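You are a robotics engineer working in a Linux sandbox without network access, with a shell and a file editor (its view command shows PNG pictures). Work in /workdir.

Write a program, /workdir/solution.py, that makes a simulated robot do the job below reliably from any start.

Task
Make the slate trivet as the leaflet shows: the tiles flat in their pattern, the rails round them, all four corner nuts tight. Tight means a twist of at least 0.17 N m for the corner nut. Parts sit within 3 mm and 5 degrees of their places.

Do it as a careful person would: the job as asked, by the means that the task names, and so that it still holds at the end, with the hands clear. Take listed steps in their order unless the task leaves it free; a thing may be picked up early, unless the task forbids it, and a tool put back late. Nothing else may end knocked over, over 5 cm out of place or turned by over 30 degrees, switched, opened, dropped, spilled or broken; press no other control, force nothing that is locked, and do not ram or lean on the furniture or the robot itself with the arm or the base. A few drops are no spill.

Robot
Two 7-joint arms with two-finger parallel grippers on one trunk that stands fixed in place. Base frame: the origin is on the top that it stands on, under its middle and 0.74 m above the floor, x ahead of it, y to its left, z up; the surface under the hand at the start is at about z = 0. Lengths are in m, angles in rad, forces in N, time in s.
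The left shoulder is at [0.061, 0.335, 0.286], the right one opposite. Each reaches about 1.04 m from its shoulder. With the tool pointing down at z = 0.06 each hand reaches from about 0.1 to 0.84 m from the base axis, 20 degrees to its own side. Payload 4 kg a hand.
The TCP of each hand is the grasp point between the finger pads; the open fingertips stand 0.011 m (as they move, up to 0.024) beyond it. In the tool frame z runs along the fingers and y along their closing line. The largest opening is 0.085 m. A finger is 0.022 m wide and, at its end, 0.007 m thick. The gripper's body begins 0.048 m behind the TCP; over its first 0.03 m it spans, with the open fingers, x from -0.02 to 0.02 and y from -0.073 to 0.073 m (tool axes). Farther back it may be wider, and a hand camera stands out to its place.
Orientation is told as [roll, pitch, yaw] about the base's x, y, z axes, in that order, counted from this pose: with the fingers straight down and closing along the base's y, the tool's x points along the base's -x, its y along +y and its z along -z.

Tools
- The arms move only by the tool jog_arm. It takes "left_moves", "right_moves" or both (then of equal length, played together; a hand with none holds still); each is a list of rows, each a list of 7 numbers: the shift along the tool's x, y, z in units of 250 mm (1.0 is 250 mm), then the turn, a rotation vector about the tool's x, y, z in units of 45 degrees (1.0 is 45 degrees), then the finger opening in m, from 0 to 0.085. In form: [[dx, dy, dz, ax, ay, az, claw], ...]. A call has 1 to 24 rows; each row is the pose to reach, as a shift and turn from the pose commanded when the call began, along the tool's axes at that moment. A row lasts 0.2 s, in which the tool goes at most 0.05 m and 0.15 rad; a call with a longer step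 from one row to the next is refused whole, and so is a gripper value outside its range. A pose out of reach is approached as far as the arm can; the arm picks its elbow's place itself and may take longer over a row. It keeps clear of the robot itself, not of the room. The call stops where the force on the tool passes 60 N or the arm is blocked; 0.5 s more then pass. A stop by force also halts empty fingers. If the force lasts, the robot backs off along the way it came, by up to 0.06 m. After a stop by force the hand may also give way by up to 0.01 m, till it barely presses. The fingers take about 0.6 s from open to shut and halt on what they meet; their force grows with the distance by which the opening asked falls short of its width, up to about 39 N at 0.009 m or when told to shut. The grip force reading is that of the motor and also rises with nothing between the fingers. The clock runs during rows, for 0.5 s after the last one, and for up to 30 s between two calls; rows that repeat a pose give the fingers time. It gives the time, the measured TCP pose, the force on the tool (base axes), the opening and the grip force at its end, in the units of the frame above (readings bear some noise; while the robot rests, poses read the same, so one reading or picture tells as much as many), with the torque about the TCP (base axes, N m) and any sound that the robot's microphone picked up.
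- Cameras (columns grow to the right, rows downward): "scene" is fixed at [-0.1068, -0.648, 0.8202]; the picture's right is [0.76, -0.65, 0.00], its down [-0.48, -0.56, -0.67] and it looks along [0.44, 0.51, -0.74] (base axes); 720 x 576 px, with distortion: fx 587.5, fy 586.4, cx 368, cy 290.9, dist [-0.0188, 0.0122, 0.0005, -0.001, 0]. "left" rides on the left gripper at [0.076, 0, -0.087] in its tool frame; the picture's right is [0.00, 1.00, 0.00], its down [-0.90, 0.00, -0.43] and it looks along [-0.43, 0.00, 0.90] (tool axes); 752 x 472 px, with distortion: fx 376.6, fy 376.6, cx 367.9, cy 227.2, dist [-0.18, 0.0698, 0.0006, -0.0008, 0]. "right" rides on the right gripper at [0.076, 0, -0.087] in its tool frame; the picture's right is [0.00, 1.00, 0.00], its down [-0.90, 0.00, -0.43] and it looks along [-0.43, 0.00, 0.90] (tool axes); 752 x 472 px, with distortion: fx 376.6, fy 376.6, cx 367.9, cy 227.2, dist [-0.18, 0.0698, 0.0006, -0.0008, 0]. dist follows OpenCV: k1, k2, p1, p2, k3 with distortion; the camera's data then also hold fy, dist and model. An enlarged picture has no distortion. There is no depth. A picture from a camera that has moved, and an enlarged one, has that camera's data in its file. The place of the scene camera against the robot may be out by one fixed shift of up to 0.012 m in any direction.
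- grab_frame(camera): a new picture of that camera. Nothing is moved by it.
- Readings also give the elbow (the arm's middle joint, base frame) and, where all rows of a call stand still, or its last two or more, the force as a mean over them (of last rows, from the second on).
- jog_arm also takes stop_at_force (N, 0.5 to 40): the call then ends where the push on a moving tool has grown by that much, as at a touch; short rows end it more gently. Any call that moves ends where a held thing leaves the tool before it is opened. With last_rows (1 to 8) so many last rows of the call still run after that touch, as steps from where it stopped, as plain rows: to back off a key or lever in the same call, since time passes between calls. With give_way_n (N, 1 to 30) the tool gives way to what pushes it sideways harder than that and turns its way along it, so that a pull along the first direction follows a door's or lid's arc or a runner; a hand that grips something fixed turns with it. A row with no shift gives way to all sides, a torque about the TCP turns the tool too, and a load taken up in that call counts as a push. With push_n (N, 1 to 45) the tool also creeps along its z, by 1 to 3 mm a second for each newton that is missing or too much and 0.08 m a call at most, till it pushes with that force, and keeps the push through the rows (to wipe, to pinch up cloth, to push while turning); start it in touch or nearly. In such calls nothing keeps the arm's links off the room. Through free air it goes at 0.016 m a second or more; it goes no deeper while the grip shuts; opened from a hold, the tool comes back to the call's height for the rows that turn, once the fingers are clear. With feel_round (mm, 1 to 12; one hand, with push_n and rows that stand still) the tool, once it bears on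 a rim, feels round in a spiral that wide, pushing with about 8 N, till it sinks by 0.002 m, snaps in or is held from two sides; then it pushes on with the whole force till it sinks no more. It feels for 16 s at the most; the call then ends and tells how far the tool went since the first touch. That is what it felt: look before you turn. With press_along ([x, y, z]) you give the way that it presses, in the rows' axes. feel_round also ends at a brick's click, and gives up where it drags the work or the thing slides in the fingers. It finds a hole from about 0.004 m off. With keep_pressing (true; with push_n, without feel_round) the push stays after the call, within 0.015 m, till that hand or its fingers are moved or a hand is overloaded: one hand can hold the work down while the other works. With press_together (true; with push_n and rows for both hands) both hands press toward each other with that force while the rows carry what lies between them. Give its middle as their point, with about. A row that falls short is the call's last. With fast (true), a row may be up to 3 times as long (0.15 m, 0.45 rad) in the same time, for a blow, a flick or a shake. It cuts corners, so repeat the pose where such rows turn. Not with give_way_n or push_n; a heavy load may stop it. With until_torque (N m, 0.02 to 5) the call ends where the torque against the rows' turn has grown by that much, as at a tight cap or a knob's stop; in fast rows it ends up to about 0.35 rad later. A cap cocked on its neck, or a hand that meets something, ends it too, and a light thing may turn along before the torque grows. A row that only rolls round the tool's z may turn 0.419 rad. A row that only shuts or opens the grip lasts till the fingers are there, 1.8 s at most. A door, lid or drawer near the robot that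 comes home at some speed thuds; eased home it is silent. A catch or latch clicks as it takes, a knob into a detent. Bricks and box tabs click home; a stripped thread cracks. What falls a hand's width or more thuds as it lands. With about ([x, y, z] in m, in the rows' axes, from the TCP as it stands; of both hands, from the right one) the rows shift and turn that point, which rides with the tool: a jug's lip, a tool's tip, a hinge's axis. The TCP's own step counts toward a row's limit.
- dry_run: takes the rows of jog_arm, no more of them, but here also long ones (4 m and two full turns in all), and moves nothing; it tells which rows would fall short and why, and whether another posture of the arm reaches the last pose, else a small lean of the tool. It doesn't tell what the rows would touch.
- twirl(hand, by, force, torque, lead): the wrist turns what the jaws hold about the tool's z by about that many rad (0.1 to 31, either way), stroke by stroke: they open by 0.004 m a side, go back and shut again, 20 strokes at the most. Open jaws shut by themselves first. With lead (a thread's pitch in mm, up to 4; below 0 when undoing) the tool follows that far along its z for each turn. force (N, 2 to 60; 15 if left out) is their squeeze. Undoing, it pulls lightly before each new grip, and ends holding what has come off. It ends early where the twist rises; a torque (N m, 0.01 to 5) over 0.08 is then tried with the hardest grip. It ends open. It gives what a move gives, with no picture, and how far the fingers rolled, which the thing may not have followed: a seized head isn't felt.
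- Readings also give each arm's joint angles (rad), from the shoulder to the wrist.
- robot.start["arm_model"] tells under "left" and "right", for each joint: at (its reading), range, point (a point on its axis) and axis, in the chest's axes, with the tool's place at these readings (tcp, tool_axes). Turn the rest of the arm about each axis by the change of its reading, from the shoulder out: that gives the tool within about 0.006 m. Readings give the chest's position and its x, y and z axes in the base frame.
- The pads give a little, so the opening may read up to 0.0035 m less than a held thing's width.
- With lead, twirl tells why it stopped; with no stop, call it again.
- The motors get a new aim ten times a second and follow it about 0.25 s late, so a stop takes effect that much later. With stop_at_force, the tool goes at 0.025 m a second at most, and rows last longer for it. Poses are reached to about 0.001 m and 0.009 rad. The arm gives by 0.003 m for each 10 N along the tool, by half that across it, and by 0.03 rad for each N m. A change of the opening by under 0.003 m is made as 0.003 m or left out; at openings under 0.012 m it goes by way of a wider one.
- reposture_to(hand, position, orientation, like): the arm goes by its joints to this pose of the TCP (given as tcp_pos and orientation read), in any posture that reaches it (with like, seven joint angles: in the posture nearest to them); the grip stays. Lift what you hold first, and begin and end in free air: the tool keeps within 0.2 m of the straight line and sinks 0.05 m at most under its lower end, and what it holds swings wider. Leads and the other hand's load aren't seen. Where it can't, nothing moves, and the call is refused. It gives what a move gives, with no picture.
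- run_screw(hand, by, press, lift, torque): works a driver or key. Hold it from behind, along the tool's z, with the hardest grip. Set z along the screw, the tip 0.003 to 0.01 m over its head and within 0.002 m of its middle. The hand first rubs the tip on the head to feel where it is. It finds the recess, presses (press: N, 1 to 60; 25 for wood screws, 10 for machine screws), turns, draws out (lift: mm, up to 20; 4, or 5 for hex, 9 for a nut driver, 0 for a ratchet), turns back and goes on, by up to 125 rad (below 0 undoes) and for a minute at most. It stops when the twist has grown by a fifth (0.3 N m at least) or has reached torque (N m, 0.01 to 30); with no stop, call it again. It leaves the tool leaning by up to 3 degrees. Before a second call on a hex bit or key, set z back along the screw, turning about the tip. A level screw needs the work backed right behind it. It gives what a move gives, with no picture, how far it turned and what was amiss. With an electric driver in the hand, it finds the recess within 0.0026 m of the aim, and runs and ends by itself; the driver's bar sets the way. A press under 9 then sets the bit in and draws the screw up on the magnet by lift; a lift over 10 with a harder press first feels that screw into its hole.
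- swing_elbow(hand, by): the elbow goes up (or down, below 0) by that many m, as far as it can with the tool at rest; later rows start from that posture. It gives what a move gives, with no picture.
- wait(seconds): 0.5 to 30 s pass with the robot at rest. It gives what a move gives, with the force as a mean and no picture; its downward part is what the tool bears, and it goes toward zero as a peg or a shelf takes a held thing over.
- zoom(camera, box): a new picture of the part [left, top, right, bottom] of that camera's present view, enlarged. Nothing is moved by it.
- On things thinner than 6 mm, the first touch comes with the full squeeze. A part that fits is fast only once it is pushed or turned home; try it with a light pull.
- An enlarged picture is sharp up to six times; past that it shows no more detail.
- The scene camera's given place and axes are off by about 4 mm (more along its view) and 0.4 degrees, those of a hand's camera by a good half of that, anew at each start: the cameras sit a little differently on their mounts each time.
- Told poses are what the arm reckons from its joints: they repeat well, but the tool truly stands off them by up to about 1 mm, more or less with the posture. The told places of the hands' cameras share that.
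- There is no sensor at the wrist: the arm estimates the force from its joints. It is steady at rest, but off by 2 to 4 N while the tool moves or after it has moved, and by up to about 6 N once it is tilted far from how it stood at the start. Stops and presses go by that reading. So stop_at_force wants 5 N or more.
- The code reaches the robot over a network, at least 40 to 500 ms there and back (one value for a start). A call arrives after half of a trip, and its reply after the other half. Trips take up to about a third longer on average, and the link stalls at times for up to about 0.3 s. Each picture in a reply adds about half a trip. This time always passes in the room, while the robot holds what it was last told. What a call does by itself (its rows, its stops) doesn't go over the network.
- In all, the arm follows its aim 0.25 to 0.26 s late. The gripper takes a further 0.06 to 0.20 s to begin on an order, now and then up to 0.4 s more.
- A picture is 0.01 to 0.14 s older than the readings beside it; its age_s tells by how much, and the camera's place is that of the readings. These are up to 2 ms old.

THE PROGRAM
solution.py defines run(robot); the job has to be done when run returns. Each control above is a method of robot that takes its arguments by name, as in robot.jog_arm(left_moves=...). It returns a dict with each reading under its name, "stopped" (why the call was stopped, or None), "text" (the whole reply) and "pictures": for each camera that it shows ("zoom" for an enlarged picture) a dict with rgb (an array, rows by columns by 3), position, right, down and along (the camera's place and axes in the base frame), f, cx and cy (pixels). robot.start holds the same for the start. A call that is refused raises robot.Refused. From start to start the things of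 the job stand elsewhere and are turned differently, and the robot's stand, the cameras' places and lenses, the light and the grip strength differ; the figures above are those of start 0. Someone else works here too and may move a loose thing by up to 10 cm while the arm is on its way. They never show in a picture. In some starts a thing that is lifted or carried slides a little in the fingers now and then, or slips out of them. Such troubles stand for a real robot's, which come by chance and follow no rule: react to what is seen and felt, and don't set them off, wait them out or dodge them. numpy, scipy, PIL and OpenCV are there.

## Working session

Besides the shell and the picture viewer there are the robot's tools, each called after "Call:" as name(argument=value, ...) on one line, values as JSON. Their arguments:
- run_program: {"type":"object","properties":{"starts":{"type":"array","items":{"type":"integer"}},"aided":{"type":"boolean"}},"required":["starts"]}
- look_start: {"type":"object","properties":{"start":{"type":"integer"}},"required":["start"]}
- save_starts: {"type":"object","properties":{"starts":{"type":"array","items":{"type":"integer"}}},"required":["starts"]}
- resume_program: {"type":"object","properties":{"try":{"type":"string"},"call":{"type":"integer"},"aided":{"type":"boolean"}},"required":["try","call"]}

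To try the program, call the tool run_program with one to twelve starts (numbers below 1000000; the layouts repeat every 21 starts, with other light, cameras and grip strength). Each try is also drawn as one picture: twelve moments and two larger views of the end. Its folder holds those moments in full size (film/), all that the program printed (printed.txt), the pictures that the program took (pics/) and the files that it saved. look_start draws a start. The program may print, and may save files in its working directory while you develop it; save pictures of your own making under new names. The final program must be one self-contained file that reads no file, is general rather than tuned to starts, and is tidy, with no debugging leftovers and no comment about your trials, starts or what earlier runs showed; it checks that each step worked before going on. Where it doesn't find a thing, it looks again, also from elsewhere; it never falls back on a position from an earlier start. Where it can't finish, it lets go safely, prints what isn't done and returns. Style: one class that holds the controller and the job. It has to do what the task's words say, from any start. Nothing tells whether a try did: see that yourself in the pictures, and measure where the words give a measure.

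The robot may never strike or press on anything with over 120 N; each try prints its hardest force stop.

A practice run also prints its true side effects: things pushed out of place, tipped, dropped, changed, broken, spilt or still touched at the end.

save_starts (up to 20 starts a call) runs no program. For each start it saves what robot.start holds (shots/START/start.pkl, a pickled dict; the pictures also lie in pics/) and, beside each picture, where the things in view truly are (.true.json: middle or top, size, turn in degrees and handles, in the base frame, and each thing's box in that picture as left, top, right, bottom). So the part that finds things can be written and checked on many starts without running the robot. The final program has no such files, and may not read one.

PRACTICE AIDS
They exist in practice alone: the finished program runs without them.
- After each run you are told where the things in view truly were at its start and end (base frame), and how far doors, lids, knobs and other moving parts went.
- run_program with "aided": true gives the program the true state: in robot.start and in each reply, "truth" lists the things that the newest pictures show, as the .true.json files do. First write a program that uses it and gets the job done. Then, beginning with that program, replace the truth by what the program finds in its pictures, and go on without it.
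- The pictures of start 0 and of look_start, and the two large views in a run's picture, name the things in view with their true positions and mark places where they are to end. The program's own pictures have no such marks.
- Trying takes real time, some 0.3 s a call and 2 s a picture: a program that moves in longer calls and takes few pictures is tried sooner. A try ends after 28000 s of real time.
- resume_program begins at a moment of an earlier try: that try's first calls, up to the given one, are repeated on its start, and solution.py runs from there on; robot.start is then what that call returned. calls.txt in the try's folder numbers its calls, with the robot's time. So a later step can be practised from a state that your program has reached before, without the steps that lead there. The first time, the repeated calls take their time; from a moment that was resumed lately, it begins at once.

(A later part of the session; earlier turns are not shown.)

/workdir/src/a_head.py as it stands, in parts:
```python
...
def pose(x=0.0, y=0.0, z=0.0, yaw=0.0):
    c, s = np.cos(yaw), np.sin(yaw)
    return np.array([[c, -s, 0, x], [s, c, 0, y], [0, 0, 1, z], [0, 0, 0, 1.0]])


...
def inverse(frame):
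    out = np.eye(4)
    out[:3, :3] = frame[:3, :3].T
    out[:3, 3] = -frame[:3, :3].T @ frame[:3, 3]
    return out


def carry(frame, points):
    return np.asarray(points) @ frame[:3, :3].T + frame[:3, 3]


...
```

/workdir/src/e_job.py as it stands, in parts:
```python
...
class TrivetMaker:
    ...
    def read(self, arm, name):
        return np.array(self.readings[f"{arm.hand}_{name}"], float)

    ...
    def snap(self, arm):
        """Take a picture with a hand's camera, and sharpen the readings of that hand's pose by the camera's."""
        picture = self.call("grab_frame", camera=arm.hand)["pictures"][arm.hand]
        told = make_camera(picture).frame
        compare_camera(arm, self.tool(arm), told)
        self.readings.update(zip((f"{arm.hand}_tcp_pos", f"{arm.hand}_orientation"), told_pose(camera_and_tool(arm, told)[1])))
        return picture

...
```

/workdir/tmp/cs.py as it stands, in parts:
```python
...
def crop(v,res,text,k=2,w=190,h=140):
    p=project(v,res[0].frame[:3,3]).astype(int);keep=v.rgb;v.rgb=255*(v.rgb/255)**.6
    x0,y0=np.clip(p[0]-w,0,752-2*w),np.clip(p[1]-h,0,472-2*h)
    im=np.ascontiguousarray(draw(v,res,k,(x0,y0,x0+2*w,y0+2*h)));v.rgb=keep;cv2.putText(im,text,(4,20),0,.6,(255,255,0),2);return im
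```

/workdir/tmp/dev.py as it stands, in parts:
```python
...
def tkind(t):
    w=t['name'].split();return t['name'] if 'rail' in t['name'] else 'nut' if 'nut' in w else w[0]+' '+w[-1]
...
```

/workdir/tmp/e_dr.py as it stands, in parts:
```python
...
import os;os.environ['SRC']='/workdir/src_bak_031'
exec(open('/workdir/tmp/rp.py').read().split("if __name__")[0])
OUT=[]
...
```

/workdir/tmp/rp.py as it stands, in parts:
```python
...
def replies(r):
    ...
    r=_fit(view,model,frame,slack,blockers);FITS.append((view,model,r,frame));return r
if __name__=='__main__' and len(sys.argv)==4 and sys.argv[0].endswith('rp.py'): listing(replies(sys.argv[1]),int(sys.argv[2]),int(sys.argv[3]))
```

View /workdir/tmp/a.png

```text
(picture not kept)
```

```bash
cd /workdir && cat src/b_vision.py && cat src/c_find.py
```

```text
# ---------------------------------------------------------------- pictures

# Tones are the logs of brightness, of red over blue and of red over green.
TONE_MIX = np.array([[1 / 3, 1, 1], [1 / 3, 0, -1], [1 / 3, -1, 0]], np.float32)
STEP = 0.5


def make_camera(picture):
    """The camera of a picture, with a mask for what is hidden from it."""
    frame = pose(*picture["position"])
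    frame[:3, :3] = Rotation.from_matrix(np.transpose([picture["right"], picture["down"], picture["along"]])).as_matrix()
    return Item(frame=frame, blocked=np.zeros(np.shape(picture["rgb"])[:2], np.uint8),
                focal=np.array([picture["f"], picture.get("fy", picture["f"])], float),
                centre=np.array([picture["cx"], picture["cy"]], float),
                dist=np.array(picture.get("dist", np.zeros(5)), float))


def make_view(picture):
    """A picture with its camera."""
    rgb = np.asarray(picture["rgb"], np.float32) + 12
    return Item(**vars(make_camera(picture)), light=rgb ** 1.8, tones=np.log(rgb) @ TONE_MIX)


def project(view, points):
    """Pixels of points given in the base frame; what is behind the camera lands far outside."""
    local = (points - view.frame[:3, 3]) @ view.frame[:3, :3]
    depth = np.maximum(local[..., 2], 1e-3)
    x, y = np.clip(local[..., 0] / depth, -4, 4), np.clip(local[..., 1] / depth, -4, 4)
    k1, k2, p1, p2, k3 = view.dist
    rr = x * x + y * y
    held = np.minimum(rr, 2.2)
    radial = 1 + held * (k1 + held * (k2 + held * k3))
    bent = np.stack([x * radial + 2 * p1 * x * y + p2 * (rr + 2 * x * x),
                     y * radial + p1 * (rr + 2 * y * y) + 2 * p2 * x * y], -1)
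    return np.where(local[..., 2:] > 1e-3, bent * view.focal + view.centre, -1e4)


def in_sight(view, pixels, border=4):
    height, width = view.blocked.shape
    x, y = pixels[..., 0], pixels[..., 1]
    inside = (x >= border) & (x < width - border) & (y >= border) & (y < height - border)
    return inside & (view.blocked[np.clip(y, 0, height - 1).astype(int), np.clip(x, 0, width - 1).astype(int)] == 0)


def sample(image, pixels):
    grid = pixels.reshape(pixels.shape[0], -1, 2).astype(np.float32)
    values = cv2.remap(image, grid, None, cv2.INTER_LINEAR, borderMode=cv2.BORDER_REPLICATE)
    return values.reshape(*pixels.shape[:-1], *image.shape[2:])


def block_out(view, corners, grow=0):
    """Mark the convex hull of these points as hidden."""
    ahead = (corners - view.frame[:3, 3]) @ view.frame[:3, 2] > 0.01
    if ahead.sum() >= 3:
        hull = cv2.convexHull(project(view, corners[ahead]).round().astype(np.int32))
        cv2.fillConvexPoly(view.blocked, hull, 1)
        if grow:
            cv2.polylines(view.blocked, [hull], True, 1, 2 * grow)


def block_fingers(view, tool, opening):
    grow = int(round(view.focal[0] / 110))
    for solid in finger_solids(tool, opening):
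        block_out(view, solid.corners, grow)
    side, tip = opening / 2, tip_length(opening)
    inner = [(0.014, side + 0.002, tip - 0.04), (0.014, side + 0.014, tip - 0.04), (0.019, 0.006, -0.075), (0.019, 0.025, -0.075)]
    outer = [(0.014, side + 0.01, tip - 0.047), (0.014, side + 0.031, tip - 0.046), (0.014, 0.025, -0.075), (0.014, 0.066, -0.075)]
    palm = [(0.0375, y, z) for y in (0, 0.015) for z in (-0.0646, -0.075)]
    for link, sign in itertools.product((inner, outer, palm), (1, -1)):
        block_out(view, carry(tool, [(face * x, sign * y, z) for x, y, z in link for face in (1, -1)]), grow)


def block_balls(view, balls):
    """Mark what these balls (x, y, z, radius) hide."""
    for *centre, radius in balls:
        away = centre - view.frame[:3, 3]
        if np.linalg.norm(away) > 1.2 * radius:
            across = unit(np.cross(away, view.frame[:3, 1]))
            ring = circle(0, 0, radius / np.sqrt(1 - radius ** 2 / (away @ away)), 12)
            block_out(view, centre + ring @ np.array([across, unit(np.cross(away, across))]))


def visible_edges(view, model, frame, blockers):
    """The pieces of a model's edges that the camera sees, which of them form its outline, and what share of it."""
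    eye, edges = carry(inverse(frame), view.frame[:3, 3]), model.edges
    sight = unit(eye - edges[:, :3])
    first, second = (sight * edges[:, 7:10]).sum(1), (sight * edges[:, 10:13]).sum(1)
    outline = ((first > 0) != (second > 0)) | ((edges[:, 13] != EDGE) & (first > 0.12))
    keep = np.abs((sight * edges[:, 3:6]).sum(1)) < 0.9
    for solid in model.solids:
        keep &= ~hides(solid, edges[:, :3], eye, -2 * BEVEL)
    facing = max(1, (keep & outline).sum())
    # Beside a neighbour a top edge is all that shows of the outline; a taller neighbour's shadow may lie over it.
    for solid in blockers:
        beside, above = (outside(solid, carry(frame, edges[:, :3] + 0.004 * edges[:, 10:13] + rise * UP)) < 0
                         for rise in (-0.002, 0.002))
        outline |= beside & (edges[:, 9] > 0.99) & (first > 0.12)
        keep &= ~(beside & above)
    keep &= outline | ((np.minimum(first, second) > 0.12) & ((edges[:, 7:10] * edges[:, 10:13]).sum(1) < 0.8))
    for sign in (-1, 1):
        ends = carry(frame, edges[:, :3] + sign * edges[:, 3:6] * edges[:, 6:7])
        keep &= in_sight(view, project(view, ends))
        for solid in blockers:
            keep &= ~hides(solid, ends + 0.0015 * UP, view.frame[:3, 3], 0.0004)
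    return edges[keep], outline[keep], min(1.0, (keep & outline).sum() / facing)


def edge_pixels(view, edges, frame):
    """Nine pixels along each piece of edge, and its normal in the picture, which points away from the model's middle."""
    spread = np.linspace(-1, 1, 9)[None, :, None]
    pixels = project(view, carry(frame, edges[:, None, :3] + spread * (edges[:, 3:6] * edges[:, 6:7])[:, None]))
    normals = unit(pixels[:, -1] - pixels[:, 0])[:, ::-1] * (-1, 1)
    inward = ((pixels[:, 4] - project(view, frame[:3, 3])) * normals).sum(1, keepdims=True) < 0
    return pixels, np.where(inward, -normals, normals)


def edge_responses(view, edges, pixels, normals, reach):
    """The contrast found across each piece of edge at each offset."""
    pad, count = 8, int(np.ceil(reach / STEP))
    offsets = np.arange(-count - pad, count + pad + 1) * STEP
    spots = pixels[:, None] + offsets[None, :, None, None] * normals[:, None, None]
    profile = sample(view.light, spots).mean(2)
    level = ndimage.uniform_filter1d(ndimage.maximum_filter1d(profile, 2 * pad + 1, axis=1), 3, axis=1)
    slopes = ndimage.gaussian_filter1d(profile, 1.5, axis=1, order=1) / level
    steps = 4 * np.linalg.norm(slopes @ TONE_MIX * (1, 1.6, 2.2), axis=2)
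    lines = 14 * (ndimage.gaussian_filter1d(profile, 2.0, axis=1, order=2) / level).mean(2)
    response = np.where(edges[:, 13:] == LINE, np.maximum(lines, 0), steps) * in_sight(view, spots[:, :, 4], 1)
    return offsets[pad:-pad], response[:, pad:-pad]


def belonging(view, model, frame, edges, normals, offsets):
    """How far an edge at each offset counts for a plain model: the colour of its top has to run right up to it.

    That tells its own edges from those of shadows and of neighbours.
    """
    inward = edges * np.r_[0.65, 0.65, 0, np.ones(11)] + np.eye(14)[2] * model.top
    own = sample(view.tones, edge_pixels(view, inward, frame)[0]).mean(1, keepdims=True)
    behind = np.r_[offsets[0] + STEP * np.arange(-16, 0), offsets] - 2
    spots = edge_pixels(view, edges, frame)[0][:, None] + behind[None, :, None, None] * normals[:, None, None]
    unlike = (((sample(view.tones, spots).mean(2) - own) / (0.2, 0.12, 0.08)) ** 2).sum(2)
    alike = np.exp(-0.5 * ndimage.maximum_filter1d(unlike, 17, axis=1)[:, 8:-8])
    return (0.25 + 0.75 * alike) * np.where(edges[:, 9:10] > 0.99, 1.0, 0.6)


def best_match(jacobian, strengths, offsets, slack, finest):
    """The change of pose that lays most edge pieces on found edges, by a search from coarse to fine."""
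    dice, index = np.random.default_rng(0), np.arange(len(jacobian))
    changes = np.vstack([np.zeros(6), dice.normal(size=(1500, 6)) * slack])
    width = max(finest, offsets[-1] / 6)
    while True:
        span = int(np.ceil(1.5 * width / STEP))
        dome = -0.4 * (np.arange(-span, span + 1) * STEP / width) ** 2
        near = ndimage.grey_dilation(strengths, structure=dome[None], mode="constant").clip(0)
        near[:, [0, -1]] = 0
        bins = np.clip((changes @ jacobian.T - offsets[0]) / STEP + 0.5, 0, len(offsets) - 1).astype(int)
        score = near[index, bins].sum(1) - 0.15 * ((changes / slack) ** 2).sum(1)
        changes = changes[np.argsort(-score)[:50]]
        if width <= finest:
            return changes[0]
        scaled = jacobian * slack / (0.6 * width)
        spread = np.linalg.cholesky(np.linalg.inv(scaled.T @ scaled / len(scaled) + 4 * np.eye(6)))
        changes = np.vstack([changes, changes.repeat(30, 0) + dice.normal(size=(1500, 6)) @ spread.T * slack])
        width = max(finest, 0.6 * width)


def fit(view, model, frame, slack, blockers=()):
    """Fit a model to the edges of a picture.

    slack gives, for each shift and turn in the model's own axes, how far the guess may be out.
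    The result holds the pose, the share of the outline that was found, and how strongly the edges support it.
    """
    slack, start = np.maximum(np.array(slack, float), 1e-7), frame
    finest = max(0.7, 0.00025 * view.focal[0] / np.linalg.norm(frame[:3, 3] - view.frame[:3, 3]))
    for stage, leeway in enumerate((slack, slack / 4, slack * 0)):
        edges, outline, whole = visible_edges(view, model, frame, blockers)
        if outline.sum() < 4:
            return Item(frame=start, share=0.0, support=0.0, whole=0.0, seen=0)
        pixels, normals = edge_pixels(view, edges, frame)
        nudges = [project(view, carry(frame @ screw(1e-5 * axis), edges[:, :3])) for axis in np.eye(6)]
        jacobian = np.stack([((nudged - pixels[:, 4]) * normals).sum(1) / 1e-5 for nudged in nudges], 1)
        reach = min(70, 2.2 * np.linalg.norm(jacobian * leeway, axis=1).max() + 3 * finest)
        offsets, response = edge_responses(view, edges, pixels, normals, reach)
        peaks = np.where(response >= ndimage.maximum_filter1d(response, 3), response, 0)
        worth = belonging(view, model, frame, edges, normals, offsets) if model.plain else np.where(outline, 1.0, 0.4)[:, None]
        strengths = worth * peaks ** 2 / (peaks ** 2 + 0.1 ** 2)
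        if stage < 2:
            frame = frame @ screw(best_match(jacobian, strengths, offsets, leeway, finest))
    drift, change, index = unscrew(inverse(start) @ frame), np.zeros(6), np.arange(len(edges))
    for _ in range(6):
        nearness = np.exp(-0.5 * ((offsets - (jacobian @ change)[:, None]) / finest) ** 2)
        best = np.clip((strengths * nearness).argmax(1), 1, len(offsets) - 2)
        before, peak, after = (response[index, best + k] for k in (-1, 0, 1))
        found = offsets[best] + STEP * np.clip(0.5 * (before - after) / np.minimum(before - 2 * peak + after, -1e-6), -1, 1)
        miss = (found - jacobian @ change) / finest
        weight = strengths[index, best] / (1 + miss ** 2) ** 2 / finest ** 2
        normal = jacobian.T @ (weight[:, None] * jacobian) + np.diag(1 / slack ** 2)
        change = np.linalg.solve(normal, jacobian.T @ (weight * found) - drift / slack ** 2)
    # The two edges of a narrow joint between tiles blur into one, which lies a little outside.
    good = (np.abs(miss - 0.8) < 3.2 if model.plain else np.abs(miss) < 1.6) & (peaks[index, best] > 0.06)
    # A long part matches along its sides wherever it slides, so the least supported direction caps the share.
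    across = unit(jacobian[:, :2])
    weakest = eigvalsh(*(across[pieces].T @ across[pieces] + 1.5 * np.eye(2) for pieces in (good & outline, outline)))[0]
    return Item(frame=frame @ screw(change), share=min(good[outline].mean(), weakest + 0.3), whole=whole, edges=edges,
                support=weight.sum() * finest ** 2 / outline.sum(), seen=int(outline.sum()), good=good, outline=outline,
                normals=normals, pixels=pixels[:, 4] + normals * found[:, None])


def misses(view, result, frame):
    """By how many millimetres the edges found in a fit miss the model, were it at this pose."""
    points = carry(frame, result.edges[result.good, :3])
    across = ((project(view, points) - result.pixels[result.good]) * result.normals[result.good]).sum(1)
    return 1000 * across * np.linalg.norm(points - view.frame[:3, 3], axis=1) / view.focal[0]
# ---------------------------------------------------------------- finding things

# Lowest and highest tones of each thing against the bare table.
COLOURS = {name: np.array(ranges).T for name, ranges in {
    "table": [(-0.5, 0.25), (-0.08, 0.1), (-0.05, 0.05)],
    "board": [(-0.65, -0.1), (0.36, 0.68), (0.12, 0.28)],
    "long rail": [(-1.6, -0.3), (0.25, 0.95), (0.22, 0.65)],
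    "short rail": [(-1.6, -0.3), (0.25, 0.95), (0.22, 0.65)],
    "orange tile": [(-0.85, -0.25), (0.55, 1.1), (0.29, 0.52)],
    "green tile": [(-1.2, -0.15), (-0.2, 0.05), (-0.35, -0.11)],
    "beige tile": [(-0.6, 0.05), (0.14, 0.31), (0.02, 0.13)],
    "grey tile": [(-0.62, -0.2), (-0.18, -0.045), (-0.05, 0.03)],
    "black tile": [(-2.2, -0.72), (-0.15, 0.08), (-0.05, 0.07)],
    "nut": [(-1.7, 0.5), (0.3, 1.5), (-0.05, 0.38)],
}.items()}


def likeness(name, tones):
    low, high = COLOURS[family(name)]
    return np.clip(np.minimum(tones - low, high - tones) / (0.2, 0.065, 0.05) + 1, 0, 1).min(-1)


def table_tint(view):
    """The tones of the bare table: the least warm of the bright colours in the picture."""
    tones = view.tones[::4, ::4][view.blocked[::4, ::4] == 0]
    tones = tones[tones[:, 0] > np.percentile(tones[:, 0], 95) - 0.4]
    return np.median(tones[np.abs(tones[:, 1] - np.percentile(tones[:, 1], 15)) < 0.08], 0)


def lighting(tones):
    """How bright the bare table would be where the table or the board shows these tones."""
    return tones[..., 0] + 0.35 * np.clip(tones[..., 1] / 0.5, 0, 1)


def chart(view, z, middle, radius, cell):
    """A picture laid out on the level z as seen from straight above, in tones against the table."""
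    steps = np.arange(-radius, radius, cell)
    points = np.dstack(np.meshgrid(middle[0] + steps, middle[1] + steps, [z]))
    pixels = project(view, points)
    seen = in_sight(view, pixels) & (unit(view.frame[:3, 3] - points)[..., 2] > 0.3)
    tones = sample(cv2.GaussianBlur(view.tones, (0, 0), 0.8), pixels) - view.tint.astype(np.float32)
    window = np.ones((2 * int(0.04 / cell) + 1,) * 2, np.uint8)
    light = cv2.dilate(np.where(seen, lighting(tones), -9).astype(np.float32), window)
    light = cv2.erode(np.where(seen, light, 9).astype(np.float32), window)
    bare = (seen & (np.abs(tones[..., 1]) < 0.1) & (tones[..., 0] > light - 0.1)).astype(np.float32)
    size = (int(0.12 / cell),) * 2
    tones[..., 1:] -= cv2.blur(tones[..., 1:] * bare[..., None], size) / (cv2.blur(bare, size)[..., None] + 0.05)
    tones[..., 0] -= np.maximum(light, -1.0)
    return Item(points=points, tones=tones, seen=seen, cell=cell)


def best_places(plan, evidence, model, period, band, least):
    """Poses, best first, where the evidence fills a model's outline and is lacking round it."""
    size = np.linalg.norm(model.outline, axis=1).max()
    steps = np.arange(-int((size + band) / plan.cell) - 1, int((size + band) / plan.cell) + 2) * plan.cell
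    grid, column = np.dstack(np.meshgrid(steps, steps, [0.0])), prism(model.outline, -1, 1)
    yaws = np.linspace(0, period, max(1, int(period * size / (0.7 * band))), endpoint=False)
    best, best_yaw = np.full(evidence.shape, -1.0, np.float32), np.zeros(evidence.shape)
    for yaw in yaws:
        distance = outside(placed(column, pose(yaw=yaw)), grid)
        inner, outer = distance < -0.15 * band, (distance > 0.3 * band) & (distance < 1.2 * band)
        kernel = (inner / inner.sum() - outer / outer.sum()).astype(np.float32)
        score = cv2.filter2D(evidence.astype(np.float32), -1, kernel, borderType=cv2.BORDER_CONSTANT)
        best_yaw[score > best] = yaw
        best = np.maximum(best, score)
    peaks = np.argwhere((best > least) & (best >= ndimage.maximum_filter(best, int(0.025 / plan.cell))))
    peaks = sorted(map(tuple, peaks), key=lambda peak: -best[peak])
    return [pose(*plan.points[peak][:2], 0, best_yaw[peak]) for peak in peaks[:8]]


def colour_fit(view, name, frame):
    """How well a part's top has its colour, how far that runs on past a side, and how bare its surroundings are."""
    model = KINDS[name].shape
    outline, normals = model.outline, model.body.normals[:-2, :2]
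    middles = (outline + np.roll(outline, -1, 0)) / 2

    def tones_at(points, z):
        pixels = project(view, carry(frame, np.c_[points, np.full(len(points), z)]))
        return sample(view.tones, pixels[None])[0] - view.tint, in_sight(view, pixels)

    ring, seen = tones_at(np.vstack([p + d * normals for p in (outline, middles) for d in (0.014, 0.024)]), 0)
    top, shown = tones_at(np.vstack([f * p for p in (outline, middles) for f in (0.45, 0.6, 0.75)]), model.top)
    if seen.sum() < 4 or shown.sum() < 4:
        return 0.0, 1.0, 0.0
    white = np.array([np.percentile(lighting(ring[seen]), 70), 0, 0])
    bare = np.maximum(likeness("table", ring[seen] - white), likeness("board", ring[seen] - white))
    beyond = [tones_at(middles + 0.008 * normals, z) for z in (0, model.top)]
    spill = np.min([likeness(name, tones - white) * visible for tones, visible in beyond], 0)
    return likeness(name, top[shown] - white).mean(), spill.max(), bare.mean() * (white[0] > -0.9)


def hue_fit(view, name, frame):
    """How much of a part's top has its hue, however bright it is; from close by, colours may look paler."""
    model = KINDS[name].shape
    ring = np.vstack([model.outline, (model.outline + np.roll(model.outline, -1, 0)) / 2])
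    points = np.vstack([np.c_[share * ring, np.full(len(ring), model.top)] for share in (0.45, 0.6, 0.75)])
    pixels = project(view, carry(frame, points))
    tones = sample(view.tones, pixels[None])[0][in_sight(view, pixels)] - view.tint
    tones[:, 0] = COLOURS[family(name)][:, 0].mean()
    return max(likeness(name, tones * (1, gain, gain)).mean() for gain in (1, 1.4)) if len(tones) else 0.0


def find_parts(view, names, middle, radius):
    """The parts of these kinds that lie on the table within a square round the middle."""
    plan, found = chart(view, 0.008, middle, radius, 0.002), []
    for name in names:
        kind = KINDS[name]
        size = np.abs(kind.shape.outline).max()
        slack = (max(0.003, 0.08 * size), 0.003, 0.0005, 0, 0, min(0.08, 0.002 / size) if kind.period else 0)
        for guess in best_places(plan, likeness(name, plan.tones) * plan.seen, kind.shape, kind.period, 0.009, 0.42):
            result = fit(view, kind.shape, guess, slack)
            if result.whole < 0.85:
                continue
            # Bottom edges may be lost in a shadow, and glare may wash out the colour of wood and brass.
            share = max(result.share, result.good[result.edges[:, 9] > 0.99].mean())
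            match, spill, bare = colour_fit(view, name, result.frame)
            match = max(match, 0.7 * (result.share > 0.95 and not kind.shape.plain))
            merit = share * result.whole * match * min(1.0, bare / 0.8) * (1 - 0.5 * spill)
            if share > (0.65 if kind.shape.plain else 0.87) and merit > 0.5:
                found.append((merit + 3 * size, loose_part(name, levelled(result.frame, 0))))
    kept = []
    for _, part in sorted(found, key=lambda pair: -pair[0]):
        if not any(overlap(part, other) for other in kept):
            kept.append(part)
    return kept


def stray_places(view, name, level, middle, radius, things):
    """Where on a level the colour of a part shows, though other things (name and solid) should show there."""
    sort, eye = KINDS[name], view.frame[:3, 3]
    plan = chart(view, level + 0.8 * sort.shape.top, middle, radius, 0.002)
    ground = eye + (plan.points - eye) * eye[2] / (eye[2] - plan.points[0, 0, 2])
    expected = 0.6 * likeness("table", plan.tones)
    for other, solid in things:
        covered = hides(solid, ground.reshape(-1, 3), eye).reshape(expected.shape)
        alike = np.array_equal(COLOURS[family(other)], COLOURS[family(name)])
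        expected[covered] = 1 if alike else 0.6 * likeness(other, plan.tones[covered])
    evidence = likeness(name, plan.tones) * (1 - expected) * plan.seen
    return [raised(place, level) for place in best_places(plan, evidence, sort.shape, sort.period, 0.009, 0.25)[:4]]


def apart(part, other):
    return np.linalg.norm(part.frame[:2, 3] - other.frame[:2, 3])


def overlap(part, other):
    """Whether the middle of one of two parts lies within the other."""
    return any(outside(placed(prism(KINDS[a.name].shape.outline, -1, 1), levelled(a.frame)), b.frame[:3, 3]) < 0.003
               for a, b in ((part, other), (other, part)))


def fit_together(views, model, guess, slack, mounting):
    """Fit a thing that stands on the table to several pictures: its place and how many edges bear it out.

    The model's pose is the place times its mounting.
    """
    spread = np.array([0.01, 0.01, 0.05])
    fits = [(view, fit(view, model, guess @ mounting, slack)) for view in views]
    fits = [(view, result) for view, result in fits if result.share > 0.45]

    def moved(change):
        return guess @ pose(change[0], change[1], 0, change[2])

    def misfit(change):
        rows = [view.trust * misses(view, result, moved(change) @ mounting) for view, result in fits]
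        return np.concatenate(rows + [change / spread])

    change = least_squares(misfit, np.zeros(3), x_scale=spread, loss="soft_l1").x
    return moved(change), sum(view.trust * result.share ** 2 * result.seen for view, result in fits)


def find_board(views):
    """The pose of the bare board; None if it isn't seen."""
    plans = [chart(view, BOARD_HEIGHT, (0.35, 0), 0.6, 0.004) for view in views]
    weights = [plan.seen * view.trust for plan, view in zip(plans, views)]
    evidence = sum((2 * likeness("board", plan.tones) - 1) * weight for plan, weight in zip(plans, weights))
    found = [fit_together(views, BOARD, guess, (0.007, 0.007, 0, 0, 0, 0.04), pose(z=BOARD_HEIGHT))
             for guess in best_places(plans[0], evidence / (sum(weights) + 0.05), BOARD, np.pi, 0.014, 0.6)]
    place, support = max(found, key=lambda pair: pair[1], default=(None, 0))
    return raised(place, BOARD_HEIGHT) if support > 25 else None


def drawing_score(views, stances):
    """For each x, y and yaw of the leaflet, how many drawings on white paper are seen where they should be."""
    cell = [(0, 0), (0.02, 0.01), (-0.02, 0.01), (0.02, -0.01), (-0.02, -0.01),
            (0.058, -0.02), (-0.058, -0.02), (0.058, 0.005), (-0.058, 0.005)]
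    right, back, up = carry(PAGE_MOUNTING, [(x + dx, y + dy, 0) for x, y in PAGE_DRAWINGS for dx, dy in cell]).T
    x, y, yaw = stances.T[:, :, None]
    points = np.stack([x + right * np.cos(yaw) - back * np.sin(yaw), y + right * np.sin(yaw) + back * np.cos(yaw),
                       up + 0 * x], -1)
    total = 0
    for view in views:
        pixels = project(view, points).reshape(len(stances), -1, len(cell), 2)
        seen, tones = in_sight(view, pixels), sample(view.tones, pixels) - view.tint
        white = tones[..., 0] - 1.5 * np.abs(tones[..., 1])
        paper = np.where(seen[..., 5:], white[..., 5:], 1).min(2)
        ink = (np.clip((paper[..., None] - white[..., :5]) / 0.25 - 0.4, -0.5, 1) * seen[..., :5]).mean(2)
        total = total + (np.where(paper > -0.9, ink, -0.3) * seen[..., 5:].mean(2) ** 0.5).sum(1)
    return total


def find_leaflet(views, board):
    """The middle of the leaflet's foot (y toward its back) along a side of the board; None if it isn't seen."""
    dice = np.random.default_rng(0)
    along, back, turn = dice.uniform((-0.25, 0.09, -0.35), (0.25, 0.28, 0.35), (16000, 3)).T
    side = dice.choice([-1, 1], len(along))
    feet = carry(board, np.c_[along, back * side, 0 * along])
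    stances = np.c_[feet[:, :2], heading(board) + turn + np.pi * (side < 0)]
    for spread in np.outer((1, 1, 0.5, 0.25), (0.01, 0.01, 0.04)):
        stances = stances[np.argsort(-drawing_score(views, stances))[:100]]
        stances = np.vstack([stances, stances.repeat(20, 0) + dice.normal(size=(2000, 3)) * spread])
    scores = drawing_score(views, stances)
    if scores.max() < 4:
        return None
    x, y, yaw = stances[scores.argmax()]
    return fit_together(views, PAGE, pose(x, y, 0, yaw), (0.007, 0.003, 0.006, 0.008, 0.025, 0.012), PAGE_MOUNTING)[0]


def find_wall(views, leaflet):
    """The foot of the wall behind the leaflet (y into it), where the bright table ends; None if it isn't seen."""
    turns, depths = np.arange(-0.25, 0.25, 0.008), np.arange(0.16, 0.34, 0.004)
    grid = np.dstack(np.meshgrid(np.arange(-0.7, 0.7, 0.008), depths, [0.0]))
    scores = np.zeros((len(turns), len(depths) - 4))
    for view, (k, turn) in itertools.product(views, enumerate(turns)):
        pixels = project(view, carry(leaflet @ pose(yaw=turn), grid))
        tones, seen = sample(view.tones, pixels) - view.tint, in_sight(view, pixels)
        drop = tones[:-4, :, 0] - np.minimum(tones[3:-1, :, 0], tones[4:, :, 0])
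        table = (np.abs(tones[:-4, :, 1]) < 0.15) & (tones[:-4, :, 0] > -1.0)
        scores[k] += (np.clip(drop / 0.25 - 0.6, -0.6, 1) * table * seen[:-4] * seen[4:]).sum(1)
    k, row = np.unravel_index(scores.argmax(), scores.shape)
    return leaflet @ pose(yaw=turns[k]) @ pose(y=depths[row + 2]) if scores.max() > 15 else None
```

```bash
cd /workdir && ls -la --time-style=full-iso runs | tail -9; for s in 54 57 42 44 51 69 83 74; do stat -c '%y %n' runs/036_start$s/film.png; done; cat tmp/dev.py; python - <<'P'
import pickle
f=open('/workdir/runs/036_start51/replies.pkl','rb')
L=[]
while True:
    try: L.append(pickle.load(f))
    except EOFError: break
for c,k,a,d in L:
    if c in (268,272):
        for t in d.get('truth',[]): print(c,t)
P
```

```text
drwxr-xr-x  5 agent agent 4096 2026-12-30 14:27:38.496564453 +0000 035_start55
drwxr-xr-x  5 agent agent 4096 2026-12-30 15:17:19.824690200 +0000 036_start42
drwxr-xr-x  5 agent agent 4096 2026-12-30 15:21:02.488699592 +0000 036_start44
drwxr-xr-x  5 agent agent 4096 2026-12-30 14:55:54.244635976 +0000 036_start51
drwxr-xr-x  5 agent agent 4096 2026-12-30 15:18:38.972693538 +0000 036_start54
drwxr-xr-x  5 agent agent 4096 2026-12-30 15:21:06.272699751 +0000 036_start57
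drwxr-xr-x  5 agent agent 4096 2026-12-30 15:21:10.596699934 +0000 036_start69
drwxr-xr-x  5 agent agent 4096 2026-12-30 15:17:50.972691514 +0000 036_start74
drwxr-xr-x  5 agent agent 4096 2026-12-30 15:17:54.344691656 +0000 036_start83
1970-01-01 00:00:00.000000000 +0000 runs/036_start54/film.png
1970-01-01 00:00:00.000000000 +0000 runs/036_start57/film.png
1970-01-01 00:00:00.000000000 +0000 runs/036_start42/film.png
1970-01-01 00:00:00.000000000 +0000 runs/036_start44/film.png
1970-01-01 00:00:00.000000000 +0000 runs/036_start51/film.png
1970-01-01 00:00:00.000000000 +0000 runs/036_start69/film.png
1970-01-01 00:00:00.000000000 +0000 runs/036_start83/film.png
1970-01-01 00:00:00.000000000 +0000 runs/036_start74/film.png
import sys,pickle,json,time,glob,os
from PIL import Image
SRC=os.environ.get('SRC','/workdir/src')
for f in sorted(glob.glob(SRC+'/[a-d]_*.py')): exec(compile(open(f).read(),f,'exec'))
np.set_printoptions(precision=4,suppress=True,linewidth=200)
_mv=make_view
def make_view(p):
    v=_mv(p);v.rgb=np.asarray(p['rgb'],np.float32);return v
def ld(run,n): return pickle.load(open(f'/workdir/runs/{run}/{n}.pkl','rb'))
def tool_of(d,h):
    T=np.eye(4);T[:3,:3]=Rotation.from_euler('xyz',d[h+'_orientation']).as_matrix();T=T@TOOL_DOWN;T[:3,3]=d[h+'_tcp_pos'];return T
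MOUNT0=np.eye(4);MOUNT0[:3,:3]=Rotation.from_matrix(np.array([[0,1,0],[-.9026,0,-.4305],[-.4305,0,.9026]]).T).as_matrix();MOUNT0[:3,3]=[.076,0,-.087]
def hview(p,mount=MOUNT0,h=None):
    h=h or p.get('hand','left');T=tool_of(p['state'],h);v=make_view(p,T@mount);block_fingers(v,T,p['state'][h+'_opening']);v.tool=T;return v
def draw(view,fits,k=2,crop=None):
    im=view.rgb.copy();im[view.blocked>0]=im[view.blocked>0]*.7+[0,0,70]
    im=cv2.resize(im.clip(0,255).astype(np.uint8),None,fx=k,fy=k,interpolation=cv2.INTER_CUBIC)
    for r in fits:
        if not hasattr(r,'edges'): continue
        for e,g,o in zip(r.edges,r.good,r.outline):
            a,b=(project(view,carry(r.frame,[e[:3]-e[3:6]*e[6]*.6,e[:3]+e[3:6]*e[6]*.6]))+.5)*k-.5
            cv2.line(im,tuple((a*16).round().astype(int)),tuple((b*16).round().astype(int)),((0,255,0) if o else (0,200,255)) if g else (255,0,0),1,cv2.LINE_AA,4)
    if crop is not None: im=im[crop[1]*k:crop[3]*k,crop[0]*k:crop[2]*k]
    return im
def sheet(ims,cols,name='/workdir/tmp/a.png'):
    H=max(i.shape[0] for i in ims);W=max(i.shape[1] for i in ims)
    ims=[np.pad(i,((0,H-i.shape[0]),(0,W-i.shape[1]),(0,0))) for i in ims]
    while len(ims)%cols: ims.append(ims[0]*0)
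    Image.fromarray(np.vstack([np.hstack(ims[i:i+cols]) for i in range(0,len(ims),cols)])).save(name)
def show(T): 
    s=unscrew(T);return '[%.1f %.1f %.1f | %.2f %.2f %.2f]'%(*(s[:3]*1000),*np.degrees(Rotation.from_matrix(T[:3,:3]).as_euler('xyz')))
def tpose(t):
    T=pose(*t['centre'][:2],t['foot_top_z'][0],np.radians(t['yaw']))
    if 'board' in t['name']: return raised(T,BOARD_HEIGHT)
    if 'beige' in t['name']: c=CORNER_MIDDLE-(CORNER_LEG-CORNER_CLIP)/2;return T@pose(c,c)
    return T
def tkind(t):
    w=t['name'].split();return t['name'] if 'rail' in t['name'] else 'nut' if 'nut' in w else w[0]+' '+w[-1]
def start(s): return pickle.load(open(f'/workdir/shots/{s}/start.pkl','rb'))
def truth(s):
    out={}
    for c in ('scene','left','right'):
        j=json.load(open(f'/workdir/shots/{s}/pics/000_{c}.true.json'));j=j if isinstance(j,list) else j['things']
        for t in j: out[(t['name'],*t['centre'])]=t
    return list(out.values())
268 {'name': 'trivet board', 'centre': [0.455, 0.008, 0.025], 'size': [0.276, 0.192, 0.049], 'yaw': -91.0, 'tilt': 0, 'foot_top_z': [0.0, 0.049]}
268 {'name': 'long rail', 'centre': [0.539, 0.007, 0.028], 'size': [0.276, 0.026, 0.016], 'yaw': -91.0, 'tilt': 0, 'foot_top_z': [0.02, 0.036]}
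268 {'name': 'short rail', 'centre': [0.452, 0.22, 0.008], 'size': [0.192, 0.026, 0.016], 'yaw': 17.0, 'tilt': 0, 'foot_top_z': [0.0, 0.016]}
268 {'name': 'long rail', 'centre': [0.371, 0.01, 0.028], 'size': [0.276, 0.026, 0.016], 'yaw': -91.0, 'tilt': 0, 'foot_top_z': [0.02, 0.036]}
268 {'name': 'short rail', 'centre': [0.406, -0.201, 0.008], 'size': [0.192, 0.026, 0.016], 'yaw': -5.0, 'tilt': 0, 'foot_top_z': [0.0, 0.016]}
268 {'name': 'orange square tile', 'centre': [0.489, 0.008, 0.026], 'size': [0.048, 0.048, 0.012], 'yaw': -136.0, 'tilt': 0, 'foot_top_z': [0.02, 0.032]}
268 {'name': 'orange square tile', 'centre': [0.42, 0.008, 0.026], 'size': [0.048, 0.048, 0.012], 'yaw': 134.0, 'tilt': 0, 'foot_top_z': [0.02, 0.032]}
268 {'name': 'green square tile', 'centre': [0.454, -0.027, 0.026], 'size': [0.048, 0.048, 0.012], 'yaw': -46.0, 'tilt': 0, 'foot_top_z': [0.02, 0.032]}
268 {'name': 'green square tile', 'centre': [0.456, 0.043, 0.026], 'size': [0.048, 0.048, 0.012], 'yaw': -46.0, 'tilt': 0, 'foot_top_z': [0.02, 0.032]}
268 {'name': 'beige corner tile', 'centre': [0.416, -0.028, 0.026], 'size': [0.064, 0.064, 0.012], 'yaw': -2.0, 'tilt': 0, 'foot_top_z': [0.02, 0.032]}
268 {'name': 'beige corner tile', 'centre': [0.259, 0.072, 0.003], 'size': [0.064, 0.064, 0.012], 'yaw': -121.0, 'tilt': 90, 'foot_top_z': [-0.042, 0.048]}
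268 {'name': 'beige corner tile', 'centre': [0.494, 0.045, 0.026], 'size': [0.064, 0.064, 0.012], 'yaw': 179.0, 'tilt': 0, 'foot_top_z': [0.02, 0.032]}
268 {'name': 'beige corner tile', 'centre': [0.492, -0.03, 0.026], 'size': [0.064, 0.064, 0.012], 'yaw': 89.0, 'tilt': 0, 'foot_top_z': [0.02, 0.032]}
268 {'name': 'black end tile', 'centre': [0.396, -0.47, 0.006], 'size': [0.041, 0.069, 0.012], 'yaw': 36.0, 'tilt': 0, 'foot_top_z': [0.0, 0.012]}
268 {'name': 'grey end tile', 'centre': [0.268, 0.223, 0.006], 'size': [0.041, 0.069, 0.012], 'yaw': 31.0, 'tilt': 0, 'foot_top_z': [0.0, 0.012]}
268 {'name': 'grey end tile', 'centre': [0.271, 0.331, 0.006], 'size': [0.041, 0.069, 0.012], 'yaw': -132.0, 'tilt': 0, 'foot_top_z': [0.0, 0.012]}
272 {'name': 'trivet board', 'centre': [0.455, 0.008, 0.025], 'size': [0.276, 0.192, 0.049], 'yaw': -91.0, 'tilt': 0, 'foot_top_z': [0.0, 0.049]}
272 {'name': 'long rail', 'centre': [0.539, 0.007, 0.028], 'size': [0.276, 0.026, 0.016], 'yaw': -91.0, 'tilt': 0, 'foot_top_z': [0.02, 0.036]}
272 {'name': 'short rail', 'centre': [0.452, 0.22, 0.008], 'size': [0.192, 0.026, 0.016], 'yaw': 17.0, 'tilt': 0, 'foot_top_z': [0.0, 0.016]}
272 {'name': 'long rail', 'centre': [0.371, 0.01, 0.028], 'size': [0.276, 0.026, 0.016], 'yaw': -91.0, 'tilt': 0, 'foot_top_z': [0.02, 0.036]}
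272 {'name': 'short rail', 'centre': [0.406, -0.201, 0.008], 'size': [0.192, 0.026, 0.016], 'yaw': -5.0, 'tilt': 0, 'foot_top_z': [0.0, 0.016]}
272 {'name': 'orange square tile', 'centre': [0.489, 0.008, 0.026], 'size': [0.048, 0.048, 0.012], 'yaw': -136.0, 'tilt': 0, 'foot_top_z': [0.02, 0.032]}
272 {'name': 'orange square tile', 'centre': [0.42, 0.008, 0.026], 'size': [0.048, 0.048, 0.012], 'yaw': 134.0, 'tilt': 0, 'foot_top_z': [0.02, 0.032]}
272 {'name': 'green square tile', 'centre': [0.454, -0.027, 0.026], 'size': [0.048, 0.048, 0.012], 'yaw': -46.0, 'tilt': 0, 'foot_top_z': [0.02, 0.032]}
272 {'name': 'green square tile', 'centre': [0.456, 0.043, 0.026], 'size': [0.048, 0.048, 0.012], 'yaw': -46.0, 'tilt': 0, 'foot_top_z': [0.02, 0.032]}
272 {'name': 'beige corner tile', 'centre': [0.416, -0.028, 0.026], 'size': [0.064, 0.064, 0.012], 'yaw': -2.0, 'tilt': 0, 'foot_top_z': [0.02, 0.032]}
272 {'name': 'beige corner tile', 'centre': [0.259, 0.072, 0.003], 'size': [0.064, 0.064, 0.012], 'yaw': -121.0, 'tilt': 90, 'foot_top_z': [-0.042, 0.048]}
272 {'name': 'beige corner tile', 'centre': [0.494, 0.045, 0.026], 'size': [0.064, 0.064, 0.012], 'yaw': 179.0, 'tilt': 0, 'foot_top_z': [0.02, 0.032]}
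272 {'name': 'beige corner tile', 'centre': [0.492, -0.03, 0.026], 'size': [0.064, 0.064, 0.012], 'yaw': 89.0, 'tilt': 0, 'foot_top_z': [0.02, 0.032]}
272 {'name': 'black end tile', 'centre': [0.396, -0.47, 0.006], 'size': [0.041, 0.069, 0.012], 'yaw': 36.0, 'tilt': 0, 'foot_top_z': [0.0, 0.012]}
272 {'name': 'grey end tile', 'centre': [0.268, 0.223, 0.006], 'size': [0.041, 0.069, 0.012], 'yaw': 31.0, 'tilt': 0, 'foot_top_z': [0.0, 0.012]}
272 {'name': 'grey end tile', 'centre': [0.271, 0.331, 0.006], 'size': [0.041, 0.069, 0.012], 'yaw': -132.0, 'tilt': 0, 'foot_top_z': [0.0, 0.012]}
```

```bash
cd /workdir && python - <<'P'
from PIL import Image
import numpy as np
ims=[]
for n,box in (('305',(230,200,370,340)),('308',(210,80,350,220)),('310',(250,160,390,300)),('312',(420,200,560,340)),('367',None),('342',None)):
    import glob
    p=glob.glob(f'runs/036_start51/pics/{n}_*.png')[0]
    im=Image.open(p).convert('RGB')
    if box: ims.append(im.crop(box).resize((380,380),Image.BICUBIC))
    else: ims.append(im)
W=Image.new('RGB',(1520,380+472))
for k,im in enumerate(ims[:4]): W.paste(im,(380*k,0))
for k,im in enumerate(ims[4:]): W.paste(im,(760*k,380))
W.save('tmp/a.png')
P
```

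```text
(no output)
```

View /workdir/tmp/a.png

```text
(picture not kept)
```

```bash
cd /workdir && cat > tmp/enderr.py <<'P'
import sys
args=sys.argv[1:];sys.argv=sys.argv[:1]
exec(open('/workdir/tmp/rp.py').read().split("if __name__")[0])
TRUE={'long rail':[(0,83),(0,-83)],'short rail':[(125,0),(-125,0)],'orange tile':[(0,35),(0,-35)],'green tile':[(35,0),(-35,0)],
 'beige tile':[(a*37.5,b*37.5) for a in (1,-1) for b in (1,-1)],'black tile':[(91,35),(-91,-35)],'grey tile':[(91,-35),(-91,35)],'nut':[(a*125,b*83) for a in (1,-1) for b in (1,-1)]}
for r in args:
    R=replies(r);n=max(R);acc={}
    for c in range(n-260,n+1):
        if R[c][0]!='grab_frame': continue
        T=R[c][2].get('truth',[]);b=[t for t in T if 'board' in t['name']]
        if not b: continue
        B=pose(*b[0]['centre'][:2],0,np.radians(b[0]['yaw']))
        for t in T:
            if 'board' in t['name'] or t['centre'][2]<0.02: continue
            p=carry(inverse(B),t['centre'])*1000;k=tkind(t)
            s=min(TRUE[k],key=lambda s:np.hypot(*(p[:2]-s)))
            acc[k,s]=(p[:2]-s,p[2],t['tilt'])
    # remove common yaw rounding
    S=np.array([s for k,s in acc if k=='nut' or 'rail' in k],float);E=np.array([acc[k,s][0] for k,s in acc if k=='nut' or 'rail' in k])
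    A=np.vstack([np.c_[np.ones(len(S)),0*S[:,0],-S[:,1]],np.c_[0*S[:,0],np.ones(len(S)),S[:,0]]]);x=np.linalg.lstsq(A,np.r_[E[:,0],E[:,1]],rcond=None)[0]
    print(r,'bias',x[:2].round(1),np.degrees(x[2]).round(2))
    print('   '+'; '.join(f"{k[:5]}{s}: {(e-x[:2]-x[2]*np.array([-s[1],s[0]])).round(1)}"+(f" z{z:.0f}" if k=='nut' else '') for (k,s),(e,z,t) in sorted(acc.items()) if k in('black tile','grey tile','nut') or np.hypot(*(e-x[:2]-x[2]*np.array([-s[1],s[0]])))>1.5))
P
python tmp/enderr.py 36_54 36_57 36_42 36_44 36_69 36_83 36_74
```

```text
36_54 bias [0.  0.2] -0.47
   black(91, 35): [-1.7 -0.1]; grey (-91, 35): [ 1.3 -0.4]; grey (91, -35): [-1.3 -0.1]
36_57 bias [-0.8  0.5] 0.32
   beige(-37.5, -37.5): [ 1.7 -0.4]; beige(-37.5, 37.5): [ 1.8 -0.4]; black(-91, -35): [ 1.2 -0.6]; green(-35, 0): [1.7 0.1]; grey (-91, 35): [ 1.3 -0.6]; grey (91, -35): [-0.8  0.6]
36_42 bias [-0.7 -0.3] -0.53
   beige(-37.5, 37.5): [1.6 0.2]; black(91, 35): [-0.7  0.3]; grey (-91, 35): [ 2.1 -0.7]; grey (91, -35): [-0.6  0.2]
36_44 bias [-0.   0.5] 0.35
   black(-91, -35): [0.5 0.3]; black(91, 35): [-0.6  0.7]; grey (-91, 35): [0.3 0.3]; grey (91, -35): [-1.3 -0.4]; nut(-125, 83): [ 1.  -0.1] z43; nut(125, -83): [-0.   0.2] z43
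36_69 bias [ 0.3 -0.2] -0.16
   black(-91, -35): [ 0.5 -0.6]; green(35, 0): [-1.2 -1.1]; grey (-91, 35): [1.  0.4]; grey (91, -35): [-0.5  0.1]
36_83 bias [-0.2  0.2] 0.26
   beige(-37.5, -37.5): [ 1.2 -1.2]; black(91, 35): [-1.5  0.6]; grey (-91, 35): [0.9 0.6]; grey (91, -35): [-1.2 -1.7]
36_74 bias [0.4 0.7] 0.5
   black(-91, -35): [0.7 0.2]; black(91, 35): [-1.3  0.7]; grey (-91, 35): [ 0.8 -1.3]; grey (91, -35): [-1.6 -0.1]
```

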